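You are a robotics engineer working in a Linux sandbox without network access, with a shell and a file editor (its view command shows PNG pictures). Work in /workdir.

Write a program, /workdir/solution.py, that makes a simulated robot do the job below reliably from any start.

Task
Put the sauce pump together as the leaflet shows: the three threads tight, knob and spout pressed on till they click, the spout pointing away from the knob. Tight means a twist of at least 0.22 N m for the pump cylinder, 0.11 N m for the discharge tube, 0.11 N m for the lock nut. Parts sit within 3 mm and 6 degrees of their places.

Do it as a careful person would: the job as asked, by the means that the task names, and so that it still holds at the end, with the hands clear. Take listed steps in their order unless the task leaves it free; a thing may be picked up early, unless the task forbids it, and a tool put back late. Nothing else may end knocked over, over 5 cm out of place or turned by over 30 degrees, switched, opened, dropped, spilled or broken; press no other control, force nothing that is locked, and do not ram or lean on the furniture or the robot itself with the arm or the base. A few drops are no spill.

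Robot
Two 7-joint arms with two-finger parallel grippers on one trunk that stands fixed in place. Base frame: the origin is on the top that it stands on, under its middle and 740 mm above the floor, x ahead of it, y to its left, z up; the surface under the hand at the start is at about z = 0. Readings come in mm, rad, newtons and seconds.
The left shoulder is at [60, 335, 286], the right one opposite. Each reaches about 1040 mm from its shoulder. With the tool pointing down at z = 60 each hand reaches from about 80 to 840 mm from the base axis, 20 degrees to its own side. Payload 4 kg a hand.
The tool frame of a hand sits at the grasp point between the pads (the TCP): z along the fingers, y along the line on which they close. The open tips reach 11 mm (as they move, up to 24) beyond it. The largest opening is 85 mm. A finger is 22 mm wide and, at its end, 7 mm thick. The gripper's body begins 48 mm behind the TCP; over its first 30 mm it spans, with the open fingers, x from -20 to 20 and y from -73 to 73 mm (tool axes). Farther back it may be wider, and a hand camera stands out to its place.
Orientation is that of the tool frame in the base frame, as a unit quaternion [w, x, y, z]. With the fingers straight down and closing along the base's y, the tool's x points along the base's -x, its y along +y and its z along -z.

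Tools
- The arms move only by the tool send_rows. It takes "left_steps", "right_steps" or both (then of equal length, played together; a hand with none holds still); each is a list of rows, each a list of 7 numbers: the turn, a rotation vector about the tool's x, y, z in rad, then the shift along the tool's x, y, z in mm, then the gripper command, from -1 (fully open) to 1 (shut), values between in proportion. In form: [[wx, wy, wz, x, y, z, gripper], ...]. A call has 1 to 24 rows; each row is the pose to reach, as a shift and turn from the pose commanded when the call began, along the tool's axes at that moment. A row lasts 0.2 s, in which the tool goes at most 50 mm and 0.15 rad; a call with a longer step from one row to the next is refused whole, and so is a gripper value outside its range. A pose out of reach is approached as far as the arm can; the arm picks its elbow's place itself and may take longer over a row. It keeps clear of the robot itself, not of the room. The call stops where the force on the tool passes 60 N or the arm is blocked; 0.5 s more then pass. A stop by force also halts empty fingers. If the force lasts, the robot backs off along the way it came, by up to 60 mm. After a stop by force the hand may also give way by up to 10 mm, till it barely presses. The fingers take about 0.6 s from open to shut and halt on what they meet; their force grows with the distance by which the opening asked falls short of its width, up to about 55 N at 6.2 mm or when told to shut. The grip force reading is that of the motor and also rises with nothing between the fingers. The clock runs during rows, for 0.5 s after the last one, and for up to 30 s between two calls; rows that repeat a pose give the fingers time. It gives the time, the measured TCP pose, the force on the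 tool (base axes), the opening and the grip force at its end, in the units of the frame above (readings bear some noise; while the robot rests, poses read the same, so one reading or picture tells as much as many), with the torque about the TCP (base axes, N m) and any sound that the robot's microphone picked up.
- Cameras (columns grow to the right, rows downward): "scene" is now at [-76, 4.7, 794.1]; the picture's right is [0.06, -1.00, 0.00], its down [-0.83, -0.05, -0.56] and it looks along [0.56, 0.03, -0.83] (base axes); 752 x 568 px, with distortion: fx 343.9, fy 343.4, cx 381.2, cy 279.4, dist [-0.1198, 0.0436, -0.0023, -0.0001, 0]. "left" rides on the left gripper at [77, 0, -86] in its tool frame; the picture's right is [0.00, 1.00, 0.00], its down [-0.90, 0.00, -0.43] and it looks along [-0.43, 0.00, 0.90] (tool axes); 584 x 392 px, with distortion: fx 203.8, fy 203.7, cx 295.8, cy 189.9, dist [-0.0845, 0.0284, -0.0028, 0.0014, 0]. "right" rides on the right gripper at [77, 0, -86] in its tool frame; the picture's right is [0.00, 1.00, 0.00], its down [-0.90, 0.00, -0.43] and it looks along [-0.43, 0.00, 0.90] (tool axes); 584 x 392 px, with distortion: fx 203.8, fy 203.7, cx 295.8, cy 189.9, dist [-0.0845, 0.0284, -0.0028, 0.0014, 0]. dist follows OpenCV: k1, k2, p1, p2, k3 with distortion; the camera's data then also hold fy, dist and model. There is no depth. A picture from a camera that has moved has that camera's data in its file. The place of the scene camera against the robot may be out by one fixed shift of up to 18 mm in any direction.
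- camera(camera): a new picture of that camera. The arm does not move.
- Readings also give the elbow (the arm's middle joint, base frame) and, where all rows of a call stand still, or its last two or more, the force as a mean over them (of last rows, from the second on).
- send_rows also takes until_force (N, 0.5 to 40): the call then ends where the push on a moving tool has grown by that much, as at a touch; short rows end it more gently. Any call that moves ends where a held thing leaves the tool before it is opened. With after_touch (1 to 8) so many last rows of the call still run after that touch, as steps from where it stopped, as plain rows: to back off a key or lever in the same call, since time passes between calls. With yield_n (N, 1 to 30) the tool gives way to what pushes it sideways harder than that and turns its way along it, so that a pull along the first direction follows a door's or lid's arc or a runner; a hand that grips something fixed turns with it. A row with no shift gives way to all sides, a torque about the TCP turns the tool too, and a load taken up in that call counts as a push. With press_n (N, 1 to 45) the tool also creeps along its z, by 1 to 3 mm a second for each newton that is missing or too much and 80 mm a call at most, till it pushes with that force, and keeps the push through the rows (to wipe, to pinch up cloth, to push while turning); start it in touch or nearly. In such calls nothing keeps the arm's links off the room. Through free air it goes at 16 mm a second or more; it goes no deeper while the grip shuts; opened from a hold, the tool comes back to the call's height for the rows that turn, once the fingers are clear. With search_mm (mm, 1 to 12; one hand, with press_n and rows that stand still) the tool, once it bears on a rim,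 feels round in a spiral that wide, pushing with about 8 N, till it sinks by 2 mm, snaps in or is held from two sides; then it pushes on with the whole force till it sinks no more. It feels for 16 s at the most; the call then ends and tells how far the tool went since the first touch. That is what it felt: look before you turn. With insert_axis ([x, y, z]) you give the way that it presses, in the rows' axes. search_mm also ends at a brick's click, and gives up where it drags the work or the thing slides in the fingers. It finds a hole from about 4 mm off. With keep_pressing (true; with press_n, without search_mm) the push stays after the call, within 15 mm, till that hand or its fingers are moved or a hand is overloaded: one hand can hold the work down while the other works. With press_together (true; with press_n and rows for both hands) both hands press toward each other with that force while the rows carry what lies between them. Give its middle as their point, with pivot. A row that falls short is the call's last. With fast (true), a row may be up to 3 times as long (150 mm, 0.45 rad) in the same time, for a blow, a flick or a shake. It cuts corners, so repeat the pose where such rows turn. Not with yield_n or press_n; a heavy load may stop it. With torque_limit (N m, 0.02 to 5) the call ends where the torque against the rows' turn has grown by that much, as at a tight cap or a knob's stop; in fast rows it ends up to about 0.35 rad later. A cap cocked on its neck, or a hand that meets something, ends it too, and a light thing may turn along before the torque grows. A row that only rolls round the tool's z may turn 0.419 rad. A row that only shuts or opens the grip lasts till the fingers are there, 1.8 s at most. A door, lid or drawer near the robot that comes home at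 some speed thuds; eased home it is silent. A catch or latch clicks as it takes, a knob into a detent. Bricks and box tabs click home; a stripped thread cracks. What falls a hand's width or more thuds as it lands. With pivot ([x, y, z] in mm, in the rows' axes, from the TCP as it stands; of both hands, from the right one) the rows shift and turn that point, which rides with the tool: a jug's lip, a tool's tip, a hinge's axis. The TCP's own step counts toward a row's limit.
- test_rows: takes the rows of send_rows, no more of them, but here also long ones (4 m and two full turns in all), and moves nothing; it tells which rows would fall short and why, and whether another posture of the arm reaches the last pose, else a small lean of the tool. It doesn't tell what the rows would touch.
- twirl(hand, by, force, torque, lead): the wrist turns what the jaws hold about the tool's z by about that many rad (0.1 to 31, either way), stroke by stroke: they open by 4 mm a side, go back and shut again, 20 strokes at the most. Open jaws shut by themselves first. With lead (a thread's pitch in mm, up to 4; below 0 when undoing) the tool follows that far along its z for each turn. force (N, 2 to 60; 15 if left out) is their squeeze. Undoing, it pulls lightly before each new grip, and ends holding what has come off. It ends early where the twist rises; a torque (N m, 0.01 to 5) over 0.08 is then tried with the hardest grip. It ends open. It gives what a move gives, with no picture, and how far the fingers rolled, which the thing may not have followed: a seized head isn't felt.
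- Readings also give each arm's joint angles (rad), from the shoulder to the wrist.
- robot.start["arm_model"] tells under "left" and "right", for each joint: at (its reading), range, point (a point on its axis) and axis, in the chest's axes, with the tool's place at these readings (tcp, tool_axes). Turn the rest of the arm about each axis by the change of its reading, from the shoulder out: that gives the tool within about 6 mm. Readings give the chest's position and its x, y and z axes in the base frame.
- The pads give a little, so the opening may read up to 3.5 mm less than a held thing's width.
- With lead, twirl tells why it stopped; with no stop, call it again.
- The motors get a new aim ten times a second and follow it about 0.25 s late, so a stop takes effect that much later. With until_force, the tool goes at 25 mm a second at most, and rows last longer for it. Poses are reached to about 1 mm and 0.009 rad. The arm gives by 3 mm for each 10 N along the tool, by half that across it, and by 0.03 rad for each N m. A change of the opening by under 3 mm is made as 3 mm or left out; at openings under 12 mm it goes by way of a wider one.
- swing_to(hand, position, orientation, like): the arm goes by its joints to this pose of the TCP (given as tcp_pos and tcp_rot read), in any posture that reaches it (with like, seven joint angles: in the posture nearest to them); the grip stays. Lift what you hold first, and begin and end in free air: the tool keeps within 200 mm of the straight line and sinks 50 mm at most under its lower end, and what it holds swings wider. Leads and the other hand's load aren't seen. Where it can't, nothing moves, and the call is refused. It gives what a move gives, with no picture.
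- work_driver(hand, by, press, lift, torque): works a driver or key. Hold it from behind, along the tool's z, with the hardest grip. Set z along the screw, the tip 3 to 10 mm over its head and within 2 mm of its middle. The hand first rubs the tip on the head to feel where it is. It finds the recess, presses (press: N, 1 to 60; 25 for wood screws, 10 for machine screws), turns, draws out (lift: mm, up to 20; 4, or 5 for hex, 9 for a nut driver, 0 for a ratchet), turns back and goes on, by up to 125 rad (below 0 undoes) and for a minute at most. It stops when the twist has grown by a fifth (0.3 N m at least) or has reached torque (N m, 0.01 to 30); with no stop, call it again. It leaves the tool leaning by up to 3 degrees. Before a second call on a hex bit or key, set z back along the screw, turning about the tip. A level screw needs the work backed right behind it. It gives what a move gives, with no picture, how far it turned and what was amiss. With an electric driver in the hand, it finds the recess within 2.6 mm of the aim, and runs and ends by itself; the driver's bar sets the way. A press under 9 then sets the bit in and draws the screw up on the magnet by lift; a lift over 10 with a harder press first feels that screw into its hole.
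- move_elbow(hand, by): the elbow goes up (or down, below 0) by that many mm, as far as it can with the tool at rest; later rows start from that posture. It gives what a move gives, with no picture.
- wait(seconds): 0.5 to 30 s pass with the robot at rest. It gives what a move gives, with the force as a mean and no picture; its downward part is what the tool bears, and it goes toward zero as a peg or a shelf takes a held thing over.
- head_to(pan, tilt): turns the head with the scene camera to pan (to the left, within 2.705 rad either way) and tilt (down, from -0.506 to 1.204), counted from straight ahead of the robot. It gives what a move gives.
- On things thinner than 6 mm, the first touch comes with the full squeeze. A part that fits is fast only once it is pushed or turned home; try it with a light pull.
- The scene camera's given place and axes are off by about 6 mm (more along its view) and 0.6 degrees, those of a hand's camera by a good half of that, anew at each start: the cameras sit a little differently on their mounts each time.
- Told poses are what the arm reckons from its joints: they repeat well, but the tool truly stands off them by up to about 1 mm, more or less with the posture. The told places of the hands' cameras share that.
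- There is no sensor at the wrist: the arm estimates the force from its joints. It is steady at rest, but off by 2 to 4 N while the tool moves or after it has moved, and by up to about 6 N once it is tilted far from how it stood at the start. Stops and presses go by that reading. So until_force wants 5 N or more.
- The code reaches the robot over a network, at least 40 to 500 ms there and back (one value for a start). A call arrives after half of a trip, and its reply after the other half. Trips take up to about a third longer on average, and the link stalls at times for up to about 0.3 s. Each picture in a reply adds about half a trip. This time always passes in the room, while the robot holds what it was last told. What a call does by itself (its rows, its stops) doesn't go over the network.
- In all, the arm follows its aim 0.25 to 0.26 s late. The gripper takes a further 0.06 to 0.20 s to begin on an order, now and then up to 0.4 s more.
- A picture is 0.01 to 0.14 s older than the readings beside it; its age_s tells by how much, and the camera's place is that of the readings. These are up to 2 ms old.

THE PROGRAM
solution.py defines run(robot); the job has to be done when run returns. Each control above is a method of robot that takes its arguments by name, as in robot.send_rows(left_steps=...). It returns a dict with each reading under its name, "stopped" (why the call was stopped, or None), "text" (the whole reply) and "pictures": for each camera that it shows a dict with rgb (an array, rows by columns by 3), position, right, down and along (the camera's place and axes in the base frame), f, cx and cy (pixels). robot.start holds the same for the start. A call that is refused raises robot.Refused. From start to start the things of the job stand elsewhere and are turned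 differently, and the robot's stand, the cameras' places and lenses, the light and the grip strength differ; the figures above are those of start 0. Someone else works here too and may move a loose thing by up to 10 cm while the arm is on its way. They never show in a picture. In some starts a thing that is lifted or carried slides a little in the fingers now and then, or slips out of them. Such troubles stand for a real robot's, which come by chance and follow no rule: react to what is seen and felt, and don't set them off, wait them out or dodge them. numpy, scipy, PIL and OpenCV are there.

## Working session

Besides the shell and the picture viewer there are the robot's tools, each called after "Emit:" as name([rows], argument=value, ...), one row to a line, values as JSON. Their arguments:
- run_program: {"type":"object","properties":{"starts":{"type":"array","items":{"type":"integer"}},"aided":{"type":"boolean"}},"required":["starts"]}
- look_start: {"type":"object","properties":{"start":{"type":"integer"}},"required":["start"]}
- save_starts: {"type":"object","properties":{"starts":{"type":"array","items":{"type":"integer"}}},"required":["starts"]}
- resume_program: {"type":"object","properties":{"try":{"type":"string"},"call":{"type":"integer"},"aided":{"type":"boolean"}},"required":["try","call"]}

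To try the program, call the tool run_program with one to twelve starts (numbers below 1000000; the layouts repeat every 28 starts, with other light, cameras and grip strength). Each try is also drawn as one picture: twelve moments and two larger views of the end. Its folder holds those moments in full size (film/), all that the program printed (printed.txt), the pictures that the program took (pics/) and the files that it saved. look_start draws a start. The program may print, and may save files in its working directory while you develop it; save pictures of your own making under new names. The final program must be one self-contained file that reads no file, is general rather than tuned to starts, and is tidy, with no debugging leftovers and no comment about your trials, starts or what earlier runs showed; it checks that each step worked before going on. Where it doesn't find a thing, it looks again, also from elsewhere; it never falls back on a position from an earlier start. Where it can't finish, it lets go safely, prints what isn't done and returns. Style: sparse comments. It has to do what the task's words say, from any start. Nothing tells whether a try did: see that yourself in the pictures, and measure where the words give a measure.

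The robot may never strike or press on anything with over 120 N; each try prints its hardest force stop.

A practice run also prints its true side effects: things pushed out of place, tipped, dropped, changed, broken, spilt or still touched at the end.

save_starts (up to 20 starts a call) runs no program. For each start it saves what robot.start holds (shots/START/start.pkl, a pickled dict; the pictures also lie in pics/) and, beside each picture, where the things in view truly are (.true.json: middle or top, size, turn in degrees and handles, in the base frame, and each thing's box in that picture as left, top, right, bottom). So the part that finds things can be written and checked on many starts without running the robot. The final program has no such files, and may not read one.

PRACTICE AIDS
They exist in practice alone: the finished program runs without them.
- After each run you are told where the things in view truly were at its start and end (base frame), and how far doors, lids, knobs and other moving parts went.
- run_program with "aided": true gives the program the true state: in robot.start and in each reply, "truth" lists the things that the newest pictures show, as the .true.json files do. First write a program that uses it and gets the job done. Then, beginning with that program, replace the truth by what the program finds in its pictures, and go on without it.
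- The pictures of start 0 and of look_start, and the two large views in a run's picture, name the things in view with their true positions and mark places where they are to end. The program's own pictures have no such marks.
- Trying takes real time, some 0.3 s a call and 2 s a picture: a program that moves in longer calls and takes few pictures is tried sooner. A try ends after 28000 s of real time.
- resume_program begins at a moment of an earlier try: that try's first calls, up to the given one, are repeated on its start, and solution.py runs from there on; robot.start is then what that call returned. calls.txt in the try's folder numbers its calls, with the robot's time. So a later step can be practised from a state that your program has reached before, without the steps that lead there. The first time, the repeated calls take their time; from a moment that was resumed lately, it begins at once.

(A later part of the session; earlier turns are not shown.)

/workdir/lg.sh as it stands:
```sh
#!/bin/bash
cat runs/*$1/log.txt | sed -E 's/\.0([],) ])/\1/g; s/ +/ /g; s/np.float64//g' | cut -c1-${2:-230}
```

```bash
cd /workdir && cat src/a_base.py src/b_kin.py src/c_collide.py src/d_arm.py
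```

```text
"""Assembles the sauce pump in the order of its leaflet. Units: mm, rad, N."""
import copy
import re
from functools import cached_property

import cv2
import numpy as np
from scipy.spatial.transform import Rotation

HANDS = ("left", "right")
UP = np.array([0.0, 0.0, 1.0])
EX = np.array([1.0, 0.0, 0.0])
EY = np.array([0.0, 1.0, 0.0])


def unit(v):
    v = np.asarray(v, float)
    return v / np.maximum(np.linalg.norm(v, axis=-1, keepdims=True), 1e-12)


def norm(v):
    return float(np.linalg.norm(v))


def rot(vector):
    return Rotation.from_rotvec(vector).as_matrix()


def rotvec(matrix):
    return Rotation.from_matrix(matrix).as_rotvec()


def heading(angle):
    return np.array([np.cos(angle), np.sin(angle), 0.0])


def angle_between(a, b):
    return float(np.arccos(np.clip(unit(a) @ unit(b), -1, 1)))


def pose(position=(0, 0, 0), axes=None):
    T = np.eye(4)
    T[:3, 3] = position
    if axes is not None:
        T[:3, :3] = axes
    return T


def roll(angle):
    return pose(axes=rot(UP * angle))


def inverse(T):
    return pose(-T[:3, :3].T @ T[:3, 3], T[:3, :3].T)


def apply(T, points):
    return np.asarray(points, float) @ T[:3, :3].T + T[:3, 3]


def shifted(T, by):
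    return pose(T[:3, 3] + by, T[:3, :3])


def axes_from(z, x=EX):
    """Right-handed axes with the given z, and x as near the given one as can be."""
    z = unit(z)
    if abs(z @ unit(x)) > 0.999:
        x = np.roll(x, 1)
    y = unit(np.cross(z, x))
    return np.column_stack([np.cross(y, z), y, z])


def blend(A, B, share):
    turn = rotvec(A[:3, :3].T @ B[:3, :3])
    return pose(A[:3, 3] + share * (B[:3, 3] - A[:3, 3]), A[:3, :3] @ rot(share * turn))


def gap(A, B):
    return norm(A[:3, 3] - B[:3, 3]), norm(rotvec(A[:3, :3].T @ B[:3, :3]))
class Kinematics:
    """Forward and inverse kinematics of one arm, for many poses at once."""

    def __init__(self, model, chest):
        self.at = np.array(model["at"])
        self.low, self.high = np.array(model["range"]).T
        self.points = apply(chest, model["point"])
        self.axes = unit(np.array(model["axis"]) @ chest[:3, :3].T)
        tool = np.array(model["tool_axes"]).T
        self.tool = chest @ pose(model["tcp"], axes_from(tool[:, 2], tool[:, 0]))
        self.skew = np.array([np.cross(np.eye(3), a) for a in self.axes])

    def forward(self, q):
        """Tool poses, joint points and joint axes."""
        n = len(q)
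        R, t = np.tile(np.eye(3), (n, 1, 1)), np.zeros((n, 3))
        points, axes = np.empty((n, 7, 3)), np.empty((n, 7, 3))
        for j in range(7):
            points[:, j], axes[:, j] = R @ self.points[j] + t, R @ self.axes[j]
            a, K = (q[:, j] - self.at[j])[:, None, None], self.skew[j]
            R = R @ (np.eye(3) + np.sin(a) * K + (1 - np.cos(a)) * (K @ K))
            t = points[:, j] - R @ self.points[j]
        T = np.tile(np.eye(4), (n, 1, 1))
        T[:, :3, :3], T[:, :3, 3] = R @ self.tool[:3, :3], R @ self.tool[:3, 3] + t
        return T, points, axes

    def margin(self, q):
        return np.minimum(q - self.low, self.high - q).min(axis=-1)

    def solve(self, goals, seeds, rounds=25, settle=0.0):
        """Joint angles near the seeds; with settle the elbow also drifts up and joints off their ends."""
        q = np.array(np.broadcast_to(seeds, (len(goals), 7)))
        for k in range(rounds + 1):
            T, points, axes = self.forward(q)
            miss = np.hstack([(goals[:, :3, 3] - T[:, :3, 3]) / 300,
                              rotvec(goals[:, :3, :3] @ T[:, :3, :3].transpose(0, 2, 1))])
            if k == rounds:
                break
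            J = np.concatenate([np.cross(axes, T[:, None, :3, 3] - points) / 300, axes], 2).transpose(0, 2, 1)
            pinv = J.transpose(0, 2, 1) @ np.linalg.inv(J @ J.transpose(0, 2, 1) + 1e-3 * np.eye(6))
            step = (pinv @ miss[..., None])[..., 0]
            if settle and k < rounds - 4:
                wish = np.clip(self.low + 0.6 - q, 0, 1) - np.clip(q - self.high + 0.6, 0, 1)
                wish[:, :3] += np.cross(axes[:, :3], points[:, None, 3] - points[:, :3])[..., 2] / 600
                wish[:, 2] -= 0.1 * q[:, 2]
                step += settle * (wish - (pinv @ (J @ wish[..., None]))[..., 0])
            step /= np.maximum(1, np.abs(step).max(axis=1, keepdims=True) / 0.5)
            q = np.clip(q + step, self.low, self.high)
        return q, np.linalg.norm(miss, axis=1) < 0.005

    def seeds(self, goals, flip=False):
        """Elbow-up postures with the wrist turned for each goal."""
        wrist = goals[:, :3, 3] - goals[:, :3, 2] * norm(self.tool[:3, 3] - self.points[5])
        upper, fore = norm(self.points[3] - self.points[1]), norm(self.points[5] - self.points[3])
        way = wrist - self.points[1]
        far = np.clip(np.linalg.norm(way, axis=1), 200, upper + fore - 3)
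        q = np.zeros((len(goals), 7))
        q[:, 0] = np.arctan2(way[:, 1], way[:, 0]) * np.sign(self.axes[0, 2])
        q[:, 1] = np.arccos(np.clip(unit(way)[:, 2], -1, 1)) - np.arccos((upper**2 + far**2 - fore**2) / (2 * upper * far))
        q[:, 3] = np.pi - np.arccos((upper**2 + fore**2 - far**2) / (2 * upper * fore))
        z = goals[:, :3, 2]

        def turn(a, b, about):
            return np.arctan2((np.cross(a, b) * about).sum(1), (a * b).sum(1))

        T, _, axes = self.forward(q)
        q[:, 4] = turn(axes[:, 5], unit(np.cross(T[:, :3, 2], z)) * (-1 if flip else 1), axes[:, 4])
        T, _, axes = self.forward(q)
        q[:, 5] = turn(T[:, :3, 2], z, axes[:, 5])
        T, _, axes = self.forward(q)
        q[:, 6] = turn(T[:, :3, 0], goals[:, :3, 0], axes[:, 6])
        return np.clip(q, self.low, self.high)

    def postures(self, goals):
        """For each of the two wrist branches: joint angles, and whether they reach the goals."""
        return [self.solve(goals, self.seeds(goals, flip), 22, 0.5) for flip in (False, True)]
PALM = -48.0
CAMERA_AT = np.array([77.0, 0.0, -86.0])
CAMERA_AXES = axes_from([-0.4314, 0, 0.9022], EY)


def finger_reach(opening):
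    """How far the finger tips stand beyond the TCP."""
    return 24.3 - 0.92 * (57.15 - np.sqrt(57.15**2 - (opening / 2 - 4.9) ** 2))


def lattice(xs, ys, zs, radius):
    return np.array([(x, y, z, radius) for x in xs for y in ys for z in zs], float)


def chain(a, b, radius, spacing=0.8):
    count = int(np.ceil(norm(np.subtract(b, a)) / (spacing * radius))) + 1
    return np.column_stack([np.linspace(a, b, count), np.full(count, radius)])


HAND_BODY = np.vstack([
    lattice((-10, 0, 10), (-24, -12, 0, 12, 24), (-58, -72, -88), 11),
    chain((0, 0, -120), (0, 0, -250), 41, 0.5), lattice((0,), (0,), (-275, -310), 56),
    lattice((-46,), (-9, 9), (-92, -110), 14), lattice((-28, 28), (-14, 14), (-108,), 13),
    lattice((78, 86), (-5, 5), (-97,), 17), chain((45, 0, -116), (68, 0, -104), 14),
    lattice((45, 68), (-34, -12, 12, 34), (-154,), 17)])


def hand_spheres(opening):
    """The hand as spheres (x, y, z, radius) in the tool frame."""
    tip, y = finger_reach(opening), opening / 2
    knuckle = (62 + 0.04 * opening, -70 - 0.15 * opening)
    finger = np.vstack([
        lattice((-11, 0, 11), (y, y + 7), (tip,), 0),
        lattice((-7.5, 0, 7.5), (y + 3.5,), tip - np.arange(3.5, 36, 6), 3.5),
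        lattice((-7, 0, 7), (y + 8,), tip - np.arange(13, 36, 7), 4),
        *[chain((x, y + 8, tip - 44), (x, 13, -78), 8, 1.2) for x in (-12, 0, 12)],
        *[chain((x, y + 21, tip - 43), (x, knuckle[0] - 6, knuckle[1]), 9, 1.2) for x in (-8, 8)],
        *[chain((x, knuckle[0] - 6, knuckle[1]), (x, 34, -88), 9, 1.2) for x in (-6, 6)]])
    return np.vstack([finger, finger * (1, -1, 1, 1), HAND_BODY])


def carried(spheres, poses):
    """Spheres of a rigid body at each of the poses: (poses, spheres, 4)."""
    centres = spheres[:, :3] @ poses[:, :3, :3].transpose(0, 2, 1) + poses[:, None, :3, 3]
    return np.concatenate([centres, np.broadcast_to(spheres[:, 3:], centres.shape[:2] + (1,))], 2)


class Solid:
    """A box (three half sizes) or an upright cylinder (radius and half height) round the origin of T."""

    def __init__(self, T, half, margin=0.0):
        self.T, self.half, self.margin = T, np.array(half, float), margin

    def distance(self, points):
        p = np.abs((points - self.T[:3, 3]) @ self.T[:3, :3])
        if len(self.half) == 2:
            p = np.stack([np.hypot(p[..., 0], p[..., 1]), p[..., 2]], -1)
        p = p - self.half
        return np.linalg.norm(np.maximum(p, 0), axis=-1) + np.minimum(p.max(axis=-1), 0) - self.margin

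    def moved(self, T, margin=0.0):
        return Solid(T @ self.T, self.half, self.margin + margin)

    def hides(self, points, eye, grow):
        """Which of the points it hides from the eye."""
        p, e = (points - self.T[:3, 3]) @ self.T[:3, :3], (eye - self.T[:3, 3]) @ self.T[:3, :3]
        d, half = e - p + 1e-9, self.half + grow
        flat = slice(0, 3) if len(half) == 3 else slice(2, 3)
        h = half if len(half) == 3 else half[1:]
        a, b = (-h - p[:, flat]) / d[:, flat], (h - p[:, flat]) / d[:, flat]
        enter, leave = np.minimum(a, b).max(axis=1), np.maximum(a, b).min(axis=1)
        if len(half) == 2:
            dd = (d[:, :2] ** 2).sum(1)
            nearest = -(p[:, :2] * d[:, :2]).sum(1) / dd
            inside = nearest**2 - ((p[:, :2] ** 2).sum(1) - half[0] ** 2) / dd
            span = np.where(inside > 0, np.sqrt(np.abs(inside)), -1.0)
            enter, leave = np.maximum(enter, nearest - span), np.minimum(leave, nearest + span)
        return (leave > np.maximum(enter, 0)) & (enter < 1)


def bar(a, b, half_x, half_y):
    a, b = np.array(a, float), np.array(b, float)
    return Solid(pose((a + b) / 2, axes_from(b - a)), (half_x, half_y, norm(b - a) / 2))


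def hand_solids(opening):
    """The parts of the hand that stand in a camera's way, in the tool frame."""
    tip, y = finger_reach(opening), opening / 2
    solids = [bar((0, 0, PALM), (0, 0, -100), 15, 38), Solid(pose((0, 0, -200)), (39, 100))]
    for s in (-1, 1):
        solids += [bar((0, s * (y + 3.5), tip), (0, s * (y + 3.5), tip - 38), 11, 3.5),
                   bar((0, s * (y + 9), tip - 9), (0, s * (y + 9), tip - 45), 9, 4),
                   bar((0, s * (y + 9), tip - 38), (0, s * 13, -84), 20, 8),
                   bar((0, s * (y + 4), tip - 43), (0, s * (y + 32), tip - 48), 15, 8),
                   bar((0, s * (y + 23), tip - 43), (0, s * (56 + 0.08 * opening), -85), 15, 10)]
    return solids


def clearance(spheres, solids, enough=40.0):
    """Least distance of each set of spheres from the solids, told up to `enough`."""
    least = np.full(len(spheres), enough)
    low = (spheres[..., :3] - spheres[..., 3:]).min(axis=1)
    high = (spheres[..., :3] + spheres[..., 3:]).max(axis=1)
    for solid in solids:
        extent = np.abs(solid.T[:3, :3]) @ solid.half[[0, -2, -1]] + solid.margin + enough
        a, b = solid.T[:3, 3] - extent, solid.T[:3, 3] + extent
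        near = np.flatnonzero((low < b).all(axis=1) & (high > a).all(axis=1) & (least > -5))
        if len(near):
            s = spheres[near]
            least[near] = np.minimum(least[near], (solid.distance(s[..., :3]) - s[..., 3]).min(axis=1))
    return least
FULLY_OPEN = 85.0


class Trouble(Exception):
    """A step did not go as planned."""


class Dropped(Exception):
    """The held part left the fingers."""


def steps_along(path, shift=45.0, turn=0.14):
    """Poses along a path, as few as the limits of a row allow."""
    cost = [0.0]
    for a, b in zip(path, path[1:]):
        far, turned = gap(a, b)
        cost.append(cost[-1] + max(far / shift, turned / turn, 1e-6))
    marks = np.linspace(0, cost[-1], int(np.ceil(cost[-1])) + 1)[1:]
    at = np.interp(marks, cost, np.arange(len(path)))
    index = np.minimum(at.astype(int), len(path) - 2)
    return [blend(path[i], path[i + 1], a - i) for i, a in zip(index, at)]


class Arm:
    def __init__(self, rig, name):
        start = rig.robot.start
        self.rig, self.robot, self.name = rig, rig.robot, name
        self.kin = Kinematics(start["arm_model"][name], pose(start["chest position"], np.array(start["chest axes"]).T))
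        self.aim = self.T
        self.opening = FULLY_OPEN
        self.part, self.held, self.gripped, self.trail = None, None, FULLY_OPEN, []
        self.mount = inverse(self.T) @ told_place(start["pictures"][name])
        self.correction = np.eye(4)

    def reading(self, key):
        return np.array(self.rig.state[f"{self.name}_{key}"], float)

    @property
    def T(self):
        return pose(self.reading("tcp_pos"), Rotation.from_quat(np.roll(self.reading("tcp_rot"), -1)).as_matrix())

    @property
    def q(self):
        return self.reading("joint angles")

    @property
    def width(self):
        return float(self.reading("grip_width"))

    @property
    def force(self):
        return self.reading("wrist_force")

    def command(self, tool, **arguments):
        reply = self.rig.state = getattr(self.robot, tool)(**arguments)
        self.rig.heard += sounds(reply)
        return reply

    def send(self, goals, **options):
        """Plays the goals as rows; tells why it stopped, if it did."""
        grip = float(np.clip(1 - self.opening / 42.6, -1, 1))
        for first in range(0, len(goals), 24):
            steps = inverse(self.aim) @ np.array(goals[first:first + 24])
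            rows = [[*map(float, rotvec(s[:3, :3])), *map(float, s[:3, 3]), grip] for s in steps]
            stopped = self.command("send_rows", **{f"{self.name}_steps": rows}, **options)["stopped"]
            last = self.aim @ steps[-1]
            self.aim = self.T if stopped or "press_n" in options else pose(last[:3, 3], axes_from(last[:3, 2], last[:3, 0]))
            if stopped and self.part and "left the tool" in stopped:
                raise Dropped(f"the {self.part.name} slipped from the fingers")
            if stopped:
                return stopped
        return None

    def move(self, *goals, shift=45.0, turn=0.14, **options):
        return self.send(steps_along([self.aim, *goals], shift, turn), **options)

    def grip(self, opening, rows=1):
        self.opening = opening
        return self.send([self.aim] * rows)

    def aimed_at(self, goal):
        """The pose to command so that the tool, lagging as it does now, comes to the goal."""
        return goal @ inverse(self.T) @ self.aim

    def settle(self, goal, within=0.35, tries=3):
        for _ in range(tries):
            far, turned = gap(self.T, goal)
            if far < within and turned < 0.006:
                break
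            self.move(self.aimed_at(blend(self.T, goal, 0.85)))

    def links(self, q):
        _, points, _ = self.kin.forward(q)
        shares = np.linspace(0, 1, 6)[:, None]
        centres = np.concatenate([points[:, None, a] + shares * (points[:, None, b] - points[:, None, a])
                                  for a, b in ((2, 3), (3, 5))], 1)
        return np.concatenate([centres, np.full(centres.shape[:2] + (1,), 60.0)], 2)

    def body(self):
        """The hand and what it holds, as spheres."""
        load = apply(self.held, self.part.skin) if self.part else np.zeros((0, 3))
        return np.vstack([hand_spheres(max(self.opening, self.width)), np.pad(load, ((0, 0), (0, 1)), constant_values=2.0)])

    def effort(self, goals, solids):
        """How awkward each goal is for the arm; infinite where it is out of reach."""
        costs = np.full(len(goals), np.inf)
        for flipped, (q, reached) in enumerate(self.kin.postures(goals) if len(goals) else ()):
            margin = np.maximum(self.kin.margin(q), 0.01)
            fine = reached & (margin > 0.1) & (clearance(self.links(q), solids) > 12)
            cost = 2.0 * flipped + 0.12 * np.abs(q - self.q).max(axis=1) + 0.25 / margin
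            costs = np.minimum(costs, np.where(fine, cost, np.inf))
        return costs

    def track(self, path):
        """The joint angles that the controller will take along the path, and whether each pose is within reach."""
        q, taken = self.q, []
        for goal in path:
            q, reached = self.kin.solve(goal[None], q, 3)
            taken.append((q[0], reached[0]))
        return map(np.array, zip(*taken))

    def can_follow(self, path, solids):
        q, reached = self.track(path)
        return reached[-1] and self.kin.margin(q[min(1, len(q) - 1):]).min() > 0.03 and clearance(self.links(q), solids).min() > 5

    def raised(self, T, height):
        """The pose lifted to a height, drawn in where the arm would be too short."""
        T = shifted(T, UP * max(0.0, height - T[2, 3]))
        way = apply(T, [0, 0, -310]) - self.kin.points[1]
        room = np.sqrt(max(715.0**2 - way[2] ** 2, 1.0))
        return shifted(T, -unit(way * (1, 1, 0)) * max(0.0, norm(way[:2]) - room))

    def routes(self, goal):
        start = self.T
        yield [start, goal]
        floor = max(start[2, 3], goal[2, 3])
        for height in [floor + 40] + [h for h in (190, 250, 320, 400) if h > floor + 60]:
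            a, b = self.raised(start, height), self.raised(goal, height)
            yield [start, a, b, goal]
            out, back = (T @ pose((0, 0, -70)) for T in (start, goal))
            yield [start, out, self.raised(out, height), self.raised(back, height), back, goal]
            here = self.kin.solve(a[None], self.q)[0][0]
            for there, reached in self.kin.postures(b[None]):
                if reached[0]:
                    yield [start, a, *self.kin.forward(np.linspace(here, there[0], 14)[1:-1])[0], b, goal]

    def route(self, goal, solids, onward, margin):
        body = self.body()
        ends = clearance(carried(body, np.array([self.T, goal])), solids)
        for way in self.routes(goal):
            path = np.array(steps_along(way, 12.0, 0.07))
            to_end = np.array([[gap(T, end)[0] for end in (self.T, goal)] for T in path])
            needed = np.minimum(margin, (ends - 1.5 + 0.1 * to_end).min(axis=1))
            if (clearance(carried(body, path), solids) < needed).any():
                continue
            if self.can_follow(steps_along(way + list(onward), 30.0, 0.12), solids):
                return way
        return None

    def lift_elbow(self, tolerated):
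        best, reached = self.kin.solve(self.T[None], self.q, 40, 0.5)
        rise = self.kin.forward(best)[1][0, 3, 2] - self.reading("elbow")[2]
        if reached[0] and rise > tolerated:
            self.command("move_elbow", hand=self.name, by=float(rise))
            self.aim = self.T

    def swing(self, goal, solids):
        """Changes posture high above the work."""
        for height in (380, 450):
            a, b = self.raised(self.T, height), self.raised(goal, height)
            way = self.route(a, solids, (), 10.0)
            for there, reached in self.kin.postures(b[None]) if way else ():
                if reached[0]:
                    self.move(*way[1:])
                    turn = np.roll(Rotation.from_matrix(b[:3, :3]).as_quat(), 1)
                    try:
                        self.command("swing_to", hand=self.name, position=b[:3, 3].tolist(),
                                     orientation=turn.tolist(), like=there[0].tolist())
                    except self.robot.Refused:
                        way = [a, a]
                        continue
                    self.aim = self.T
                    return

    def back_out(self, solids):
        """Returns to a high pose that the arm has passed before."""
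        for T in [T for T in reversed(self.trail) if T[2, 3] > self.T[2, 3] + 30][:6]:
            way = self.route(T, solids, (), 6.0)
            if way:
                self.move(*way[1:])
                return

    def travel(self, goal, solids, onward=(), margin=14.0):
        """Goes to the goal clear of the solids, in a posture from which the onward poses can be reached too."""
        self.lift_elbow(45.0)
        for remedy in (lambda: self.lift_elbow(4.0), lambda: self.swing(goal, solids), lambda: self.back_out(solids),
                       lambda: self.swing(goal, solids), None):
            way = self.route(goal, solids, onward, margin) or self.route(goal, solids, onward, 3.0)
            if way:
                self.aim, self.trail = self.T, (self.trail + way[:-1])[-30:]
                stopped = self.move(*way[1:])
                far, turned = gap(self.T, goal)
                if not stopped and far < 6 and turned < 0.05:
                    return
            if remedy:
                remedy()
        raise Trouble(f"the {self.name} arm found no way to {goal[:3, 3].round()}")

    def camera_pose(self, eye, towards, down):
        """The tool pose that puts the camera at `eye`, looking at a point."""
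        along = unit(towards - eye)
        return pose(eye, axes_from(along, np.cross(down, along))) @ inverse(self.mount)

    def picture(self):
        return View(self.robot.camera(camera=self.name)["pictures"][self.name], self)


def told_place(picture):
    return pose(picture["position"], axes_from(picture["along"], picture["right"]))


def sounds(reply):
    return [line for line in reply["text"].splitlines() if re.search(r"sound|heard|click|thud|crack", line)]
```

```bash
cd /workdir && cat src/i_bench.py src/j_handling.py
```

```text
TABLE = Solid(pose((500, 0, -50)), (2000, 2000, 50))
POSTS = [Solid(pose((60, y, 150)), (60, 190)) for y in (-335, 335)] + [Solid(pose((-60, 0, 400)), (70, 50, 450))]
TOOL_DOWN = axes_from(-UP, -EX)
PARKING = {"left": pose((300, 450, 350), TOOL_DOWN), "right": pose((420, -520, 380), TOOL_DOWN)}
SURVEY = {"right": [(-330, 60, 305, 0.0), (-340, -80, 305, -0.8), (-200, -100, 305, -1.6), (-130, 70, 305, -0.8)],
          "left": [(60, 40, 400, 3.1), (230, 70, 305, 3.1), (230, -120, 305, 2.3), (30, -150, 305, 1.6),
                   (40, 70, 305, 1.6), (-130, 0, 305, 2.3)]}
ALIKE = 0.55


class Bench:
    """The robot, and what it knows of the things before it."""

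    def __init__(self, robot):
        self.robot, self.state, self.heard = robot, robot.start, []
        self.arms = {name: Arm(self, name) for name in HANDS}
        self.parts = {part.name: part for part in kit()}
        self.body = self.parts["body"]
        self.body.seat = np.eye(4)
        self.board, self.fixtures, self.mistaken, self.failures, self.moved = None, [], [], {}, {}

    def surfaces(self):
        return [TABLE, BOARD.solids[0].moved(self.board)]

    def things(self, *without):
        return self.fixtures + [solid for part in self.parts.values() if part.T is not None and part not in without
                                for solid in part.solids()]

    def solids(self, *without):
        return self.surfaces() + self.things(*without)

    def loose(self):
        held = [arm.part for arm in self.arms.values()]
        return [part for part in self.parts.values() if part.seat is None and part not in held]

    def make_way(self, arm, solids=None):
        """Parks the other arm."""
        for other in self.arms.values():
            if other is not arm and gap(other.T, PARKING[other.name])[0] > 30:
                other.travel(PARKING[other.name], solids or self.solids())

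    def unknown_room(self):
        """Where things may be, as long as they haven't been seen."""
        return [TABLE, *POSTS, Solid(self.board @ pose((0, -40, 90)), (420, 200, 85)),
                Solid(self.board @ pose((0, 330, 135)), (380, 115, 135))]

    def view_from_above(self, arm, place, roll, solids):
        """A picture from a place over the board, or from as near to it as the arm gets."""
        eye, down = apply(self.board, place), rot(UP * roll) @ -self.board[:3, 1]
        inward = unit((arm.kin.points[1] - eye) * (1, 1, 0))
        poses = np.array([arm.camera_pose(eye + back * inward, eye + back * inward - UP + 0.2 * d, d)
                          for back in range(0, 181, 30) for d in (rot(UP * turn) @ down for turn in (0, 0.8, -0.8))])
        costs = arm.effort(poses, solids) + 0.2 * np.arange(len(poses))
        costs[clearance(carried(arm.body(), poses), solids) < 8] = np.inf
        for k in [k for k in np.argsort(costs) if np.isfinite(costs[k])][:3]:
            try:
                arm.travel(poses[k], solids)
                return [arm.picture()]
            except Trouble:
                continue
        return []

    def survey(self, solids, aside=0.0):
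        views = []
        for name, places in SURVEY.items():
            arm = self.arms[name]
            self.make_way(arm, solids)
            arm.grip(FULLY_OPEN)
            for u, v, z, roll in places:
                views += self.view_from_above(arm, (u + aside, v + aside, z), roll, solids)
        return views

    def scene(self):
        return View(self.robot.camera(camera="scene")["pictures"]["scene"])

    def get_bearings(self):
        """Finds the board, the leaflet and the parts, and learns how the cameras sit on the hands."""
        for arm in self.arms.values():
            arm.move(shifted(arm.T, UP * max(1.0, 360 - arm.T[2, 3])))
        for arm in self.arms.values():
            arm.travel(PARKING[arm.name], [Solid(pose((500, 0, 0)), (2000, 2000, 280))])
        overview = self.scene()
        self.board = find_board(overview)
        for tilt in (1.15, 0.8):
            if self.board is None:
                self.robot.head_to(pan=0.0, tilt=tilt)
                overview = self.scene()
                self.board = find_board(overview)
        if self.board is None:
            raise Trouble("the board is not to be seen")
        views = self.survey(self.unknown_room())
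        homed = [part for part in self.parts.values() if part.home is not None]
        scenery = sum((part.shape.moved(part.home) for part in homed), BOARD + BODY)
        turned = self.board @ pose((*2 * BOARD_MIDDLE, 0), rot(UP * np.pi))
        self.board, _ = max((fit(scenery, T, views, freedom((16, 16, 0), (0, 0, 0.02))) for T in (self.board, turned)),
                            key=lambda f: f[1])
        self.board, support = adjust(scenery, self.board, views, 8.0)
        if support < 0.3:
            raise Trouble("the board does not look as it should")
        leaflet, support = find_leaflet(overview, self.board, views)
        stand = LEAFLET.solids + [Solid(pose((0, 40, 80)), (170, 55, 80))]
        self.body.T = self.board
        self.fixtures = POSTS + [
            Solid(self.board @ pose((u, v, top / 2)), (radius, top / 2)) for u, v, radius, top in PEGS] + (
            [s.moved(leaflet, 0.5) for s in stand] if support > 0.2 else self.unknown_room()[-1:])
        for part in homed:
            T, likeness = settle_on(part, self.board @ part.home, views, POSTS, 1.0, self.board)
            part.T = T if likeness > ALIKE else None
        self.search(views, (-540, -290), (480, 250))
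        for arm in reversed(self.arms.values()):
            self.make_way(arm)
            views += self.study(arm, self.over_body(arm), self.board[:3, 3] + 30 * UP)
        self.board, _ = adjust(scenery, self.board, views, 3.0, self.things(self.body, *homed)[len(self.fixtures):])
        self.body.T = self.board

    def over_body(self, arm):
        poses = np.array([self.board @ pose(UP * z, rot(UP * turn) @ TOOL_DOWN)
                          for z in (100, 150, 220) for turn in np.arange(0, 6.2, np.pi / 4)])
        costs = arm.effort(poses, self.solids()) + poses[:, 2, 3] / 50
        costs[clearance(carried(arm.body(), poses), self.solids()) < 15] = np.inf
        return poses[np.argmin(costs)]

    def search(self, views, low, high):
        """Looks for all missing parts within a rectangle on the board's axes."""
        missing = [part for part in self.loose() if part.T is None]
        known = self.things()
        maps = Search(views, self.board, known, low, high)
        finds = [(*settle_on(part, T, views, known, 3.5, self.board), part) for part in missing for T in maps.proposals(part, 4)]
        for T, likeness, part in sorted(finds, key=lambda f: -f[1]):
            centre = apply(T, part.middle)
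            if part.T is not None or likeness < 0.4 or any(p is part and norm(c - centre) < 8 for p, c in self.mistaken):
                continue
            if likeness < 0.9:
                T, likeness = polish(part, (T, likeness), views, known, 8, self.board)
            if likeness > ALIKE and not self.occupied(part, T):
                part.T = T

    def occupied(self, part, T):
        points = apply(T, thinned(skin([Solid(s.T, 0.5 * s.half) for s in part.shape.solids]), 60))
        inside = [solid.distance(points) < 1 for solid in self.things(part)]
        return np.any(inside, axis=0).mean() > 0.15

    def search_around(self, views, point, reach=150):
        middle = apply(inverse(self.board), point)[:2]
        self.search(views, middle - reach, middle + reach)

    def locate(self, part, near=None):
        """Makes sure that the part's place is known, looking again and from elsewhere if need be."""
        if part.T is None and near is not None:
            arm = min(self.arms.values(), key=lambda a: norm(a.kin.points[1] - near))
            self.make_way(arm)
            arm.grip(FULLY_OPEN)
            u, v, _ = apply(inverse(self.board), near)
            views = [view for du, dv in ((-70, 0), (70, 0), (0, -70))
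                     for view in self.view_from_above(arm, (u + du, min(v, 90) + dv, 310), SURVEY[arm.name][1][3], self.solids())]
            self.search_around(views, near, 240)
        for aside in (0.0, -50.0):
            if part.T is None:
                views = self.survey(self.solids(), aside)
                self.recheck(views)
                self.search(views, (-620, -330), (560, 330))
                self.mistaken = []
        if part.T is None:
            raise Trouble(f"the {part.name} is not to be found")

    def recheck(self, views, *without):
        """Forgets the places of loose parts that are plainly no longer there. Gives those places."""
        gone = []
        for part in self.loose():
            if part.T is not None and part not in without:
                others, points = self.things(part), apply(part.T, part.core)
                clear = [v for v in views if norm(v.eye - part.centre) < 380 and v.sees(points, others, 25).mean() > 0.8]
                if clear and settle_on(part, part.T, clear, others, 2.0, self.board)[1] < 0.4:
                    gone.append(part.centre)
                    part.T = None
        return gone

    def study(self, arm, T, point, onward=(), aside=0 * EX, turned=True):
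        """Two pictures of a point: one with the tool turned about it, and one from near T."""
        solids, views = self.solids(), []
        for turns, beyond in [((1.57, -1.57, 1.1, -1.1, 0.6, -0.6), ())] * turned + [((0.0,), onward)]:
            choices = [(turn, lift, share) for turn in turns for lift in (0, 25, 60, 110) for share in (1, 0)]
            poses = np.array([motion(np.r_[0, 0, lift, 0, 0, turn], point) @ T @ pose(aside * share)
                              for turn, lift, share in choices])
            costs = arm.effort(poses, solids) + [1.2 * abs(abs(turn) - 1.57) + lift / 50 - share for turn, lift, share in choices]
            room = clearance(carried(arm.body(), poses), solids)
            costs += np.where(room > min(8.0, room.max() - 1), 0, np.inf)
            eyes = (poses @ arm.mount)[:, :3, 3]
            costs += [3 * any(s.hides(point[None], eye, 0)[0] and s.distance(point) > 1 for s in solids) for eye in eyes]
            for k in [k for k in np.argsort(costs) if np.isfinite(costs[k])][:2]:
                try:
                    arm.travel(poses[k], solids, beyond)
                except Trouble:
                    continue
                views.append(arm.picture())
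                break
        return views
SLACK = 12.0


class Handler(Bench):
    """Picks parts up, turns them the right way up and puts them down."""

    def chances(self, arm, part, T, ways):
        """For the part at T, per way of holding it: the cost and the part's pose, spun about its axis if it is round."""
        top = np.arctan2(T[2, 1], T[2, 0]) if abs(T[2, 2]) < 0.98 else 0.0
        spins = np.array([T @ roll(top + a) for a in part.spins] if part.round else [T])
        tools = spins[None] @ np.array([way[0] for way in ways])[:, None]
        costs = np.where((tools[..., 2, 2] < 0.03) & (np.abs(tools[..., 2, 1]) < 0.75), 0.0, np.inf)
        costs += 1.5 * np.abs(tools[..., 2, 1]) + 0.8 * (1 + tools[..., 2, 2]) ** 2
        things, own, widths = self.things(part), part.solids(T), np.array([way[1] for way in ways])
        for width in set(widths):
            shut, wide = hand_spheres(width), hand_spheres(min(FULLY_OPEN, width + SLACK))
            for spheres, back, solids, least in ((shut, 0, self.surfaces(), 1.0), (shut, 0, own, -0.6), (shut, 0, things, 1.0),
                                                 (wide, 0, self.surfaces(), 1.0), (wide, 0, things, 1.0),
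                                                 (wide, 25, things + own, 2.0), (wide, 50, things + own, 3.0)):
                live = np.isfinite(costs) & (widths == width)[:, None]
                room = clearance(carried(spheres, tools[live] @ pose((0, 0, -back))), solids, 8.0)
                costs[live] += np.where(room < least, np.inf, 0.25 * (8 - room) * (solids is things))
        live = np.isfinite(costs)
        costs[live] += arm.effort(tools[live], self.solids(part))
        return costs.min(axis=1), spins[costs.argmin(axis=1)]

    def plan(self, part, ways, places):
        """The cheapest arm, way, pose of the part now and pose at one of the (pose, cost) places; None if there is none."""
        best = (np.inf, None)
        for arm in self.arms.values():
            first, starts = self.chances(arm, part, part.T, ways)
            first += [way[2] + 2.0 * self.failures.get((part.name, arm.name, way[0].tobytes()), 0) for way in ways]
            first += 0.5 * (gap(arm.T, PARKING[arm.name])[0] < 30)
            for T, extra in places:
                usable = np.flatnonzero(first + extra < best[0])
                if len(usable):
                    second, ends = self.chances(arm, part, T, [ways[k] for k in usable])
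                    total = first[usable] + second + extra
                    k = total.argmin()
                    if total[k] < best[0]:
                        best = (total[k], (arm, ways[usable[k]], starts[usable[k]], ends[k]))
        return best

    def free_spots(self, part, count=3):
        """Places on the board with the most room round them."""
        grid = np.array([(u, v, BOARD_TOP) for u in range(-240, 241, 12) for v in range(-150, 61, 12)], float)
        points = apply(self.board, grid)
        room = np.full(len(grid), 75.0)
        for solid in self.things(part):
            tall = max(solid.T[2, 3] + solid.half[-1] - 40, 0)
            room = np.minimum(room, solid.distance(points + 3 * UP) - min(0.25 * tall, 30))
        worth, spots = room - 0.04 * np.abs(grid[:, 0] - 40) + 0.05 * grid[:, 1], []
        for _ in range(count):
            k = worth.argmax()
            spots.append((points[k], (75 - room[k]) / 30))
            worth[np.linalg.norm(points - points[k], axis=1) < 70] = -np.inf
        return spots

    def put_down_places(self, part, rests, turns):
        places = [(resting(part, rot(UP * turn) @ rest, spot), cost)
                  for spot, cost in self.free_spots(part) for rest in rests for turn in turns]
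        room = clearance(carried(np.pad(part.skin, ((0, 0), (0, 1))), np.array([T for T, _ in places])), self.things(part))
        return [place for place, space in zip(places, room) if space > 6]

    def next_move(self, part, seat):
        """How to take the part: to its seat if that can be done well, else to a spot where it rests better."""
        direct = self.plan(part, part.grasps(True), [(seat, 0.0)])
        if direct[0] < 7.0:
            return direct[1], True
        ways = part.grasps(False)
        if part.round:
            stages = [(part.rests()[:1], [0.0]), ([r for r in part.rests() if abs(r[2, 2]) < 0.4][:1], SPINS[::2])]
        else:
            stages = [(part.rests()[:2], SPINS[::2])]
        for rests, turns in [stage for stage in stages if stage[0]]:
            places = self.put_down_places(part, rests, turns)
            if not part.round or abs(rests[0][2, 2]) < 0.9:
                places = [(T, cost + self.cost_after(part, T, seat)) for T, cost in places]
            cost, plan = self.plan(part, ways, places)
            if plan and (direct[1] is None or (cost < direct[0] + 4 and not self.moved.get(part.name))):
                return plan, False
        if direct[1] is None:
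            raise Trouble(f"no hand can take the {part.name}")
        return direct[1], True

    def cost_after(self, part, T, seat):
        """What the next move would cost with the part put down at T."""
        before, part.T = part.T, T
        if part.round:
            cost = self.plan(part, part.grasps(False), self.put_down_places(part, part.rests()[:1], [0.0])[:1])[0]
        else:
            cost = self.plan(part, part.grasps(True), [(seat, 0.0)])[0]
        part.T = before
        return cost

    def levelled(self, part):
        """The part's pose, set level on what bears it if it plainly stands there."""
        if part.T[2, 2] < 0.995:
            return part.T
        T = pose(axes=axes_from(UP, part.T[:3, 0]))
        T = shifted(T, part.centre - apply(T, part.middle))
        at_home = part.home is not None and norm(T[:3, 3] - (self.board @ part.home)[:3, 3]) < 4
        space = T[2, 3] - (self.board @ part.home)[2, 3] if at_home else hover(part, T, self.board)
        return shifted(T, -space * UP) if abs(space) < 2.5 else part.T

    def examine(self, part, views):
        """Measures a loose part in close views. Tells whether all is still much as it was thought to be."""
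        before, others = part.T, self.things(part)
        found = settle_on(part, before, views, others, 3.0, self.board)
        if part.size < 25 and not isinstance(part, Ball) and part.home is None or found[1] < 0.7:
            turns = np.arctan2(before[1, 2], before[0, 2]) + SPINS[::4] if part.round else []
            level = apply(before, part.skin)[:, 2].min()
            rivals = [resting(part, rot(UP * turn) @ rest, np.r_[part.centre[:2], level])
                      for rest in part.rests() for turn in (turns if abs(rest[2, 2]) < 0.99 else turns[:1])]
            for T, likeness in (settle_on(part, T, views, others, 3.0, self.board) for T in rivals):
                found = (T, likeness) if likeness > found[1] + 0.06 else found
        if found[1] < 0.8:
            found = polish(part, found, views, others, 12, self.board)
        gone, centre = self.recheck(views, part), part.centre
        part.T = settle_on(part, found[0], views, others, 1.0, self.board)[0] if found[1] > ALIKE - 0.13 else None
        if part.T is None:
            self.mistaken.append((part, centre))
            gone.append(centre)
        for point in gone[-1:]:
            self.search_around(views, point)
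        self.locate(part, centre)
        part.T = self.levelled(part)
        if part.round:
            part.T = part.T @ pose(axes=axes_from(UP, part.T[:3, :3].T @ before[:3, 0]))
        far, turned = gap(before @ pose(part.middle), part.T @ pose(part.middle))
        return not gone and far < 5 and turned < 0.15

    def take(self, arm, part, way):
        """Grips the part and lifts it. Tells whether it did, or found things changed first."""
        grip, width, _ = way
        self.make_way(arm)
        arm.grip(FULLY_OPEN if width > 40 else 70.0)
        tool = part.T @ grip
        views = self.study(arm, tool @ pose((0, 0, -50)), part.centre, [tool, shifted(tool, 30 * UP)])
        if not views:
            raise Trouble(f"the {arm.name} hand can't get at the {part.name}")
        if not self.examine(part, views):
            return False
        tool = part.T @ grip
        sunk = 1.2 - clearance(carried(hand_spheres(width), tool[None]), self.surfaces())[0]
        tool = shifted(tool, UP * max(0.0, sunk))
        arm.opening = min(FULLY_OPEN, width + SLACK)
        arm.travel(tool @ pose((0, 0, -45)), self.solids(), [tool, shifted(tool, 30 * UP)])
        if arm.move(tool, shift=8.0, until_force=12.0):
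            arm.move(tool @ pose((0, 0, -50)))
            raise Trouble(f"the fingers met something at the {part.name}")
        arm.settle(tool, 0.6, 2)
        arm.grip(max(0.0, width - part.squeeze))
        held = inverse(arm.T) @ part.T
        held[1, 3] -= apply(held, inverse(grip)[:3, 3] + inverse(grip)[:3, 2] * (finger_reach(width) - 5))[1]
        arm.part, arm.held, arm.gripped, part.T = part, held, arm.width, None
        if not -5.0 < arm.width - width < 2.5 or (width > part.squeeze + 1 and arm.width < width - part.squeeze - 0.5):
            self.let_go(arm)
            raise Trouble(f"the fingers missed the {part.name}")
        arm.move(shifted(arm.aim, 30 * UP), shift=8.0)
        self.check_grip(arm)
        return True

    def check_grip(self, arm):
        if arm.width < arm.gripped - 1.5:
            raise Dropped(f"the {arm.part.name} slipped from the fingers")

    def let_go(self, arm):
        """Opens the hand and draws it back."""
        part = arm.part
        part.T, arm.part = arm.T @ arm.held, None
        arm.grip(min(FULLY_OPEN, arm.gripped + SLACK + 2))
        arm.aim = arm.T
        arm.move(arm.aim @ pose((0, 0, -50)), shift=15.0)

    def measure_held(self, arm, views, touched=False):
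        """Finds how the part sits between the fingers. It may have slid downward, unless a touch has told its height."""
        part, views = arm.part, [view.in_hand() for view in views]
        pivot = apply(inverse(arm.held), (0, 0, finger_reach(arm.width) - 7))
        down = axes_from(-arm.T[2, :3] * (1, 0, 1))
        turns = np.array([0.01, 0.03, 0.01]) * (not isinstance(part, Ball))
        free = np.hstack([freedom((0.9, 0.9, 0.0 if touched else 0.15), axes=down), freedom(0, turns)])
        found = fit(part.shape, arm.held, views, free, pivot=pivot, layer=part.layer)
        for slid in () if touched else (3.0, 8.0):
            free = np.hstack([freedom((0.25, 0.8, 3.0), axes=down), freedom(0, turns * (1, 2, 1))])
            T, support = fit(part.shape, shifted(arm.held, slid * down[:, 2]), views, free, pivot=pivot, layer=part.layer)
            found = (T, support) if support > found[1] + 0.04 else found
        arm.held = found[0]
        return found[1]

    def tool_for(self, arm, T):
        """The tool's pose that brings the held part to T; a round part may be spun about its axis."""
        return T @ inverse(arm.held)

    def put_down(self, arm, T):
        part, tool = arm.part, self.tool_for(arm, T)
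        arm.travel(shifted(tool, 30 * UP), self.solids(), [tool, tool @ pose((0, 0, -50))])
        self.check_grip(arm)
        self.measure_held(arm, [arm.picture()])
        tool = self.tool_for(arm, T)
        arm.move(shifted(tool, 6 * UP), shift=10.0)
        arm.move(arm.aimed_at(shifted(tool, -0.3 * UP)), shift=1.6, until_force=8.0)
        self.let_go(arm)
        part.T = T
        self.moved[part.name] = True

    def fetch(self, part, seat):
        """Gets the part into a hand that can mount it. Gives the arm, and the seat's pose spun to suit that hand."""
        for _ in range(8):
            self.locate(part)
            (arm, way, part.T, end), final = self.next_move(part, seat)
            key = (part.name, arm.name, way[0].tobytes())
            self.failures[key] = self.failures.get(key, 0) + 1
            taken = self.take(arm, part, way)
            self.failures[key] -= 1
            if taken and final:
                return arm, end
            if taken:
                self.put_down(arm, end)
        raise Trouble(f"the {part.name} could not be brought into the hand")

    def set_aside(self, arm):
        """Puts the held part down at a free spot, lying or standing as it is held."""
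        part = arm.part
        now = (arm.T @ arm.held)[:3, :3]
        rests = [axes_from(rest[:, 2], now[:, 0]) if part.round and abs(rest[2, 2]) > 0.99 else rest for rest in part.rests()]
        places = [(T @ roll(spin), cost) for T, cost in self.put_down_places(part, rests, SPINS[::2])
                  for spin in (SPINS[::4] if part.round and abs(T[2, 2]) < 0.99 else (0,))]
        tools = np.array([self.tool_for(arm, T) for T, _ in places])
        costs = arm.effort(tools, self.solids()) + [cost + gap(arm.T, T)[1] for (_, cost), T in zip(places, tools)]
        costs[clearance(carried(hand_spheres(min(FULLY_OPEN, arm.gripped + SLACK + 2)), tools), self.solids()) < 1] = np.inf
        if not np.isfinite(costs.min()):
            raise Trouble(f"there is no room to put the {part.name} down")
        self.put_down(arm, places[costs.argmin()][0])

    def look_for_dropped(self, arm):
        part, near = arm.part, apply(arm.T @ arm.held, arm.part.middle)
        arm.part = None
        arm.grip(min(FULLY_OPEN, arm.gripped + SLACK))
        arm.move(arm.aim @ pose((0, 0, -40)), shift=15.0, until_force=15.0)
        self.locate(part, near * (1, 1, 0))
```

```bash
cd /workdir && ./lg.sh 044_start2 200 | head -75
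```

```text
[50s c21] > swing_to {'hand': 'right'} 
[87s c36] search 11.6s 10 views; missing []
[138s c49] bearings 17.4s [520.44 -46.01 0.05] [array([-1.27, 0.22, -1.44]), array([ 0.23, -1.14, 3.28])]
[138s c49] body [ 0 0 25] t0 | white ball [-140 -167 20] t0 | blue ball [ 34 -66 18] t0 | seal [-130 -105 23] t1 | cylinder [-138 -12 34] t90 | discharge tube [ 66 133 14] t92 | plunger [-251 -1 96] t
[138s c49] === checkpoint bearings
[138s c49] plan white ball 0.7s left final w 16 pitch 20 tool tilt 20 -> 20 from [-139.8 -167.4 20.1] t 0.0
[149s c54] examine white ball 0.2s True [-140. -165.4 20. ] t 0 like 1.07 th [0, 1]
[157s c58] taken white ball width 16.5/16 now 16.5 grip 21.2
[164s c62] held white ball 0.47 d [-0.6 -0.82 -0.24] [0. 0. 0.] end [-9.41 -0.83 29.6 ] th 2
[164s c62] pump 0.2s 0.5 [0.2 1. 0. ] 0.3 [3, 4]
[164s c62] mouth off (tool) [-0.08 0.06 -0.03] [5]
[172s c70] down: end [-24.4 -0.6 36. ] F [ 0.3 -0.3 0. ] [('lve ball', [-25.1, 0.3, 44], 165, 1, [36, 52])]
[182s c76] pump 0.2s 0.48 [0.2 0.8 0. ] 0.1 [6, 7]
[182s c76] inspect white ball like 1.12 dz 2.4 tint 0.94 t 0 [8, 9]
[182s c77] [('lve ball', [-23.7, 0.3, 34], 145, 32, [21, 47]), ('ump body', [0.3, 0.3, 25], 135, 0, [12, 38])]
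[182s c77] === checkpoint white ball
[182s c77] plan blue ball 0.9s left final w 13 pitch 0 tool tilt 0 -> 0 from [ 33.5 -66.5 18.5] t 0.0
[192s c82] examine blue ball 0.2s True [ 33.1 -65.7 18.5] t 0 like 0.86 th [10, 11]
[202s c88] taken blue ball width 12.8/13 now 12.8 grip 17.6
[209s c92] held blue ball 0.55 d [-1.4 -1.32 -0.01] [0. 0. 0.] end [-1.57 -1.29 29.34] th 12
[209s c92] pump 0.2s 0.49 [-1. 0.7 0. ] 0.4 [13, 14]
[209s c92] mouth off (tool) [-0.03 0.18 -0. ] [15]
[218s c100] down: end [37.8 -0.6 36. ] F [-1.2 -1. 3.1] [('lve ball', [35, -0.5, 43], -34, 1, [37, 50])]
[228s c106] pump 0.2s 0.46 [-0.7 0.6 0. ] -0 [16, 17]
[228s c106] inspect blue ball like 0.47 dz 10.1 tint 0.91 t 0 [18, 19]
[228s c107] [('lve ball', [38.5, 0.2, 33], -46, 54, [23, 43]), ('ump body', [0.3, 0.3, 25], 135, 0, [12, 38])]
[228s c107] === checkpoint blue ball
[228s c107] plan seal 0.2s right final w 45 pitch 0 tool tilt 1 -> 0 from [-129.9 -105.1 22.8] t 0.8
[244s c113] examine seal 0.2s True [-130. -105.2 22.5] t 0 like 1.07 th [20, 21]
[254s c119] taken seal width 43.1/45 now 43.1 grip 0.3
[262s c123] held seal 0.51 d [-1.01 -0.04 -0.02] [ 0.1 -0.6 0. ] end [-1.31 -0.04 18.53] th 22
[262s c123] pump 0.2s 0.43 [0. 0.4 0. ] 0 [23, 24]
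[262s c123] mouth off (tool) [ 0.24 -1.15 0. ] [25]
[272s c131] down: end [-25. -0.3 33.2] F [-0.9 0.3 2.5] [('der seal', [-25.1, 0.3, 37], 154, 17, [25, 49])]
[273s c133] down: end [-25. -0.3 32.3] F [0. 0.1 2.9] [('der seal', [-24.4, -0.4, 36], 155, 21, [23, 50])]
[283s c139] pump 0.2s 0.46 [0.3 0.2 0. ] 0.1 [26, 27]
[283s c139] inspect seal like 1.11 dz -0.7 tint 0.88 t 0.9 [28, 29]
[283s c140] [('der seal', [-22.3, 0.3, 29], 157, 0, [26, 31]), ('ump body', [0.3, 0.3, 25], 135, 0, [12, 38])]
[283s c140] === checkpoint seal
[283s c140] plan cylinder 0.4s right to [-144. 42. 12.] t0 w 40.6 pitch 75 tool tilt 14 -> 75 from [-137.9 -12. 33.5] t 89.5
[292s c145] examine cylinder 0.6s True [-136.5 -9.2 33.1] t 90.8 like 0.70 th [30, 31]
[305s c152] taken cylinder width 40.5/40.6 now 40.5 grip 34.3
[313s c155] held cylinder 0.56 d [ 0.02 0.27 -0.98] [-0.1 0.7 0.2] end [65.33 0.21 28.84] th 32
[320s c159] plan cylinder 0.2s right final w 40.6 pitch 0 tool tilt 0 -> 0 from [-144. 42. 54.3] t 0.0
[330s c164] examine cylinder 0.2s True [-142.3 39.3 54.3] t 0 like 0.81 th [33, 34]
[339s c170] taken cylinder width 40.0/40.6 now 40 grip 34.7
[347s c174] held cylinder 0.58 d [-0.42 0.17 -1.3 ] [-0.3 -0.7 -0. ] end [-0.54 0.32 78.35] th 35
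[347s c174] pump 0.2s 0.5 [0.5 0.1 0. ] -0.2 [36, 37]
[347s c174] mouth off (tool) [-0.4 0.13 0. ] [38]
[357s c182] down: end [-23.6 0.2 38.4] F [ 1.4 -1.4 -0.7] STOP [('cylinder', [-23, -0.4, 79], -59, 0, [37, 122])]
[361s c185] fast False [-2.6 -2.9 5.3 -1.47]
[364s c188] held cylinder 0.61 d [-0.36 -0.01 -0. ] [ 0. -0.7 0. ] end [-1.42 0.31 78.74] th 39
[364s c188] mouth off (tool) [-1.93 0.05 -0. ] [40]
[373s c196] down: end [-22.6 -0.1 38.3] F [ 3.1 -0.2 0.3] STOP [('cylinder', [-21.6, -0.4, 79], -60, 0, [37, 122])]
[377s c199] fast False [-2.2 -2.3 5.1 -1.32]
[380s c202] held cylinder 0.62 d [-0.11 0.03 -0. ] [-0. -0.4 -0. ] end [-1.84 0.36 78.73] th 41
[380s c202] mouth off (tool) [-1.55 1.22 -0.03] [42]
[386s c207] down: end [-22.7 1.5 38.5] F [ 2. -0.2 -0.1] STOP [('cylinder', [-22.3, 1.7, 79], -60, 0, [37, 122])]
[390s c210] fast False [-2.6 -1.8 4.5 -1.02]
[393s c213] held cylinder 0.62 d [-0.14 -0.03 -0. ] [-0. -0.4 -0. ] end [-2.3 0.34 78.71] th 43
[393s c213] mouth off (tool) [-0.91 1.82 -0.03] [44]
[402s c221] down: end [-23.3 1.6 38.7] F [ 0.4 -0.2 -1.1] STOP [('cylinder', [-23, 1, 79], -60, 0, [37, 122])]
[406s c224] fast False [-3.1 -2.8 5.3 -1.77]
[409s c227] held cylinder 0.62 d [-0.16 0.1 -0.01] [-0.2 -0.7 -0. ] end [-2.95 0.57 78.68] th 45
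[409s c227] mouth off (tool) [-0.53 0.89 -0.02] [46]
[418s c235] down: end [-23.5 1. 38.4] F [ 2.9 -0.6 -0.2] STOP [('cylinder', [-23, 1, 79], -60, 0, [37, 122])]
[422s c238] fast False [-2.5 -1.9 4.9 -1.42]
[431s c243] held cylinder 0.60 d [-0.11 0.05 -0.01] [-0. -0.8 -0. ] end [-3.62 0.66 78.65] th 47
[431s c243] pump 0.2s 0.49 [1.5 0.2 0. ] -1.3 [48, 49]
[431s c243] mouth off (tool) [-0.74 -0.24 -0.03] [50]
[440s c251] down: end [-24. 0.4 38.7] F [ 2.4 -0.1 -0.4] STOP [('cylinder', [-22.3, 0.3, 79], -61, 0, [37, 122])]
[444s c254] fast False [-2.3 -2.3 5.2 -1.5]
[446s c257] held cylinder 0.61 d [-0.38 -0.16 -0.02] [ 0.3 -0.2 0. ] end [-4.14 0.25 78.62] th 51
[446s c257] mouth off (tool) [-0.71 -0.33 -0.04] [52]
[455s c265] down: end [-23.3 -1.4 38.4] F [1.5 0.5 0.2] STOP [('cylinder', [-21.6, -0.4, 79], -62, 0, [37, 122])]
```

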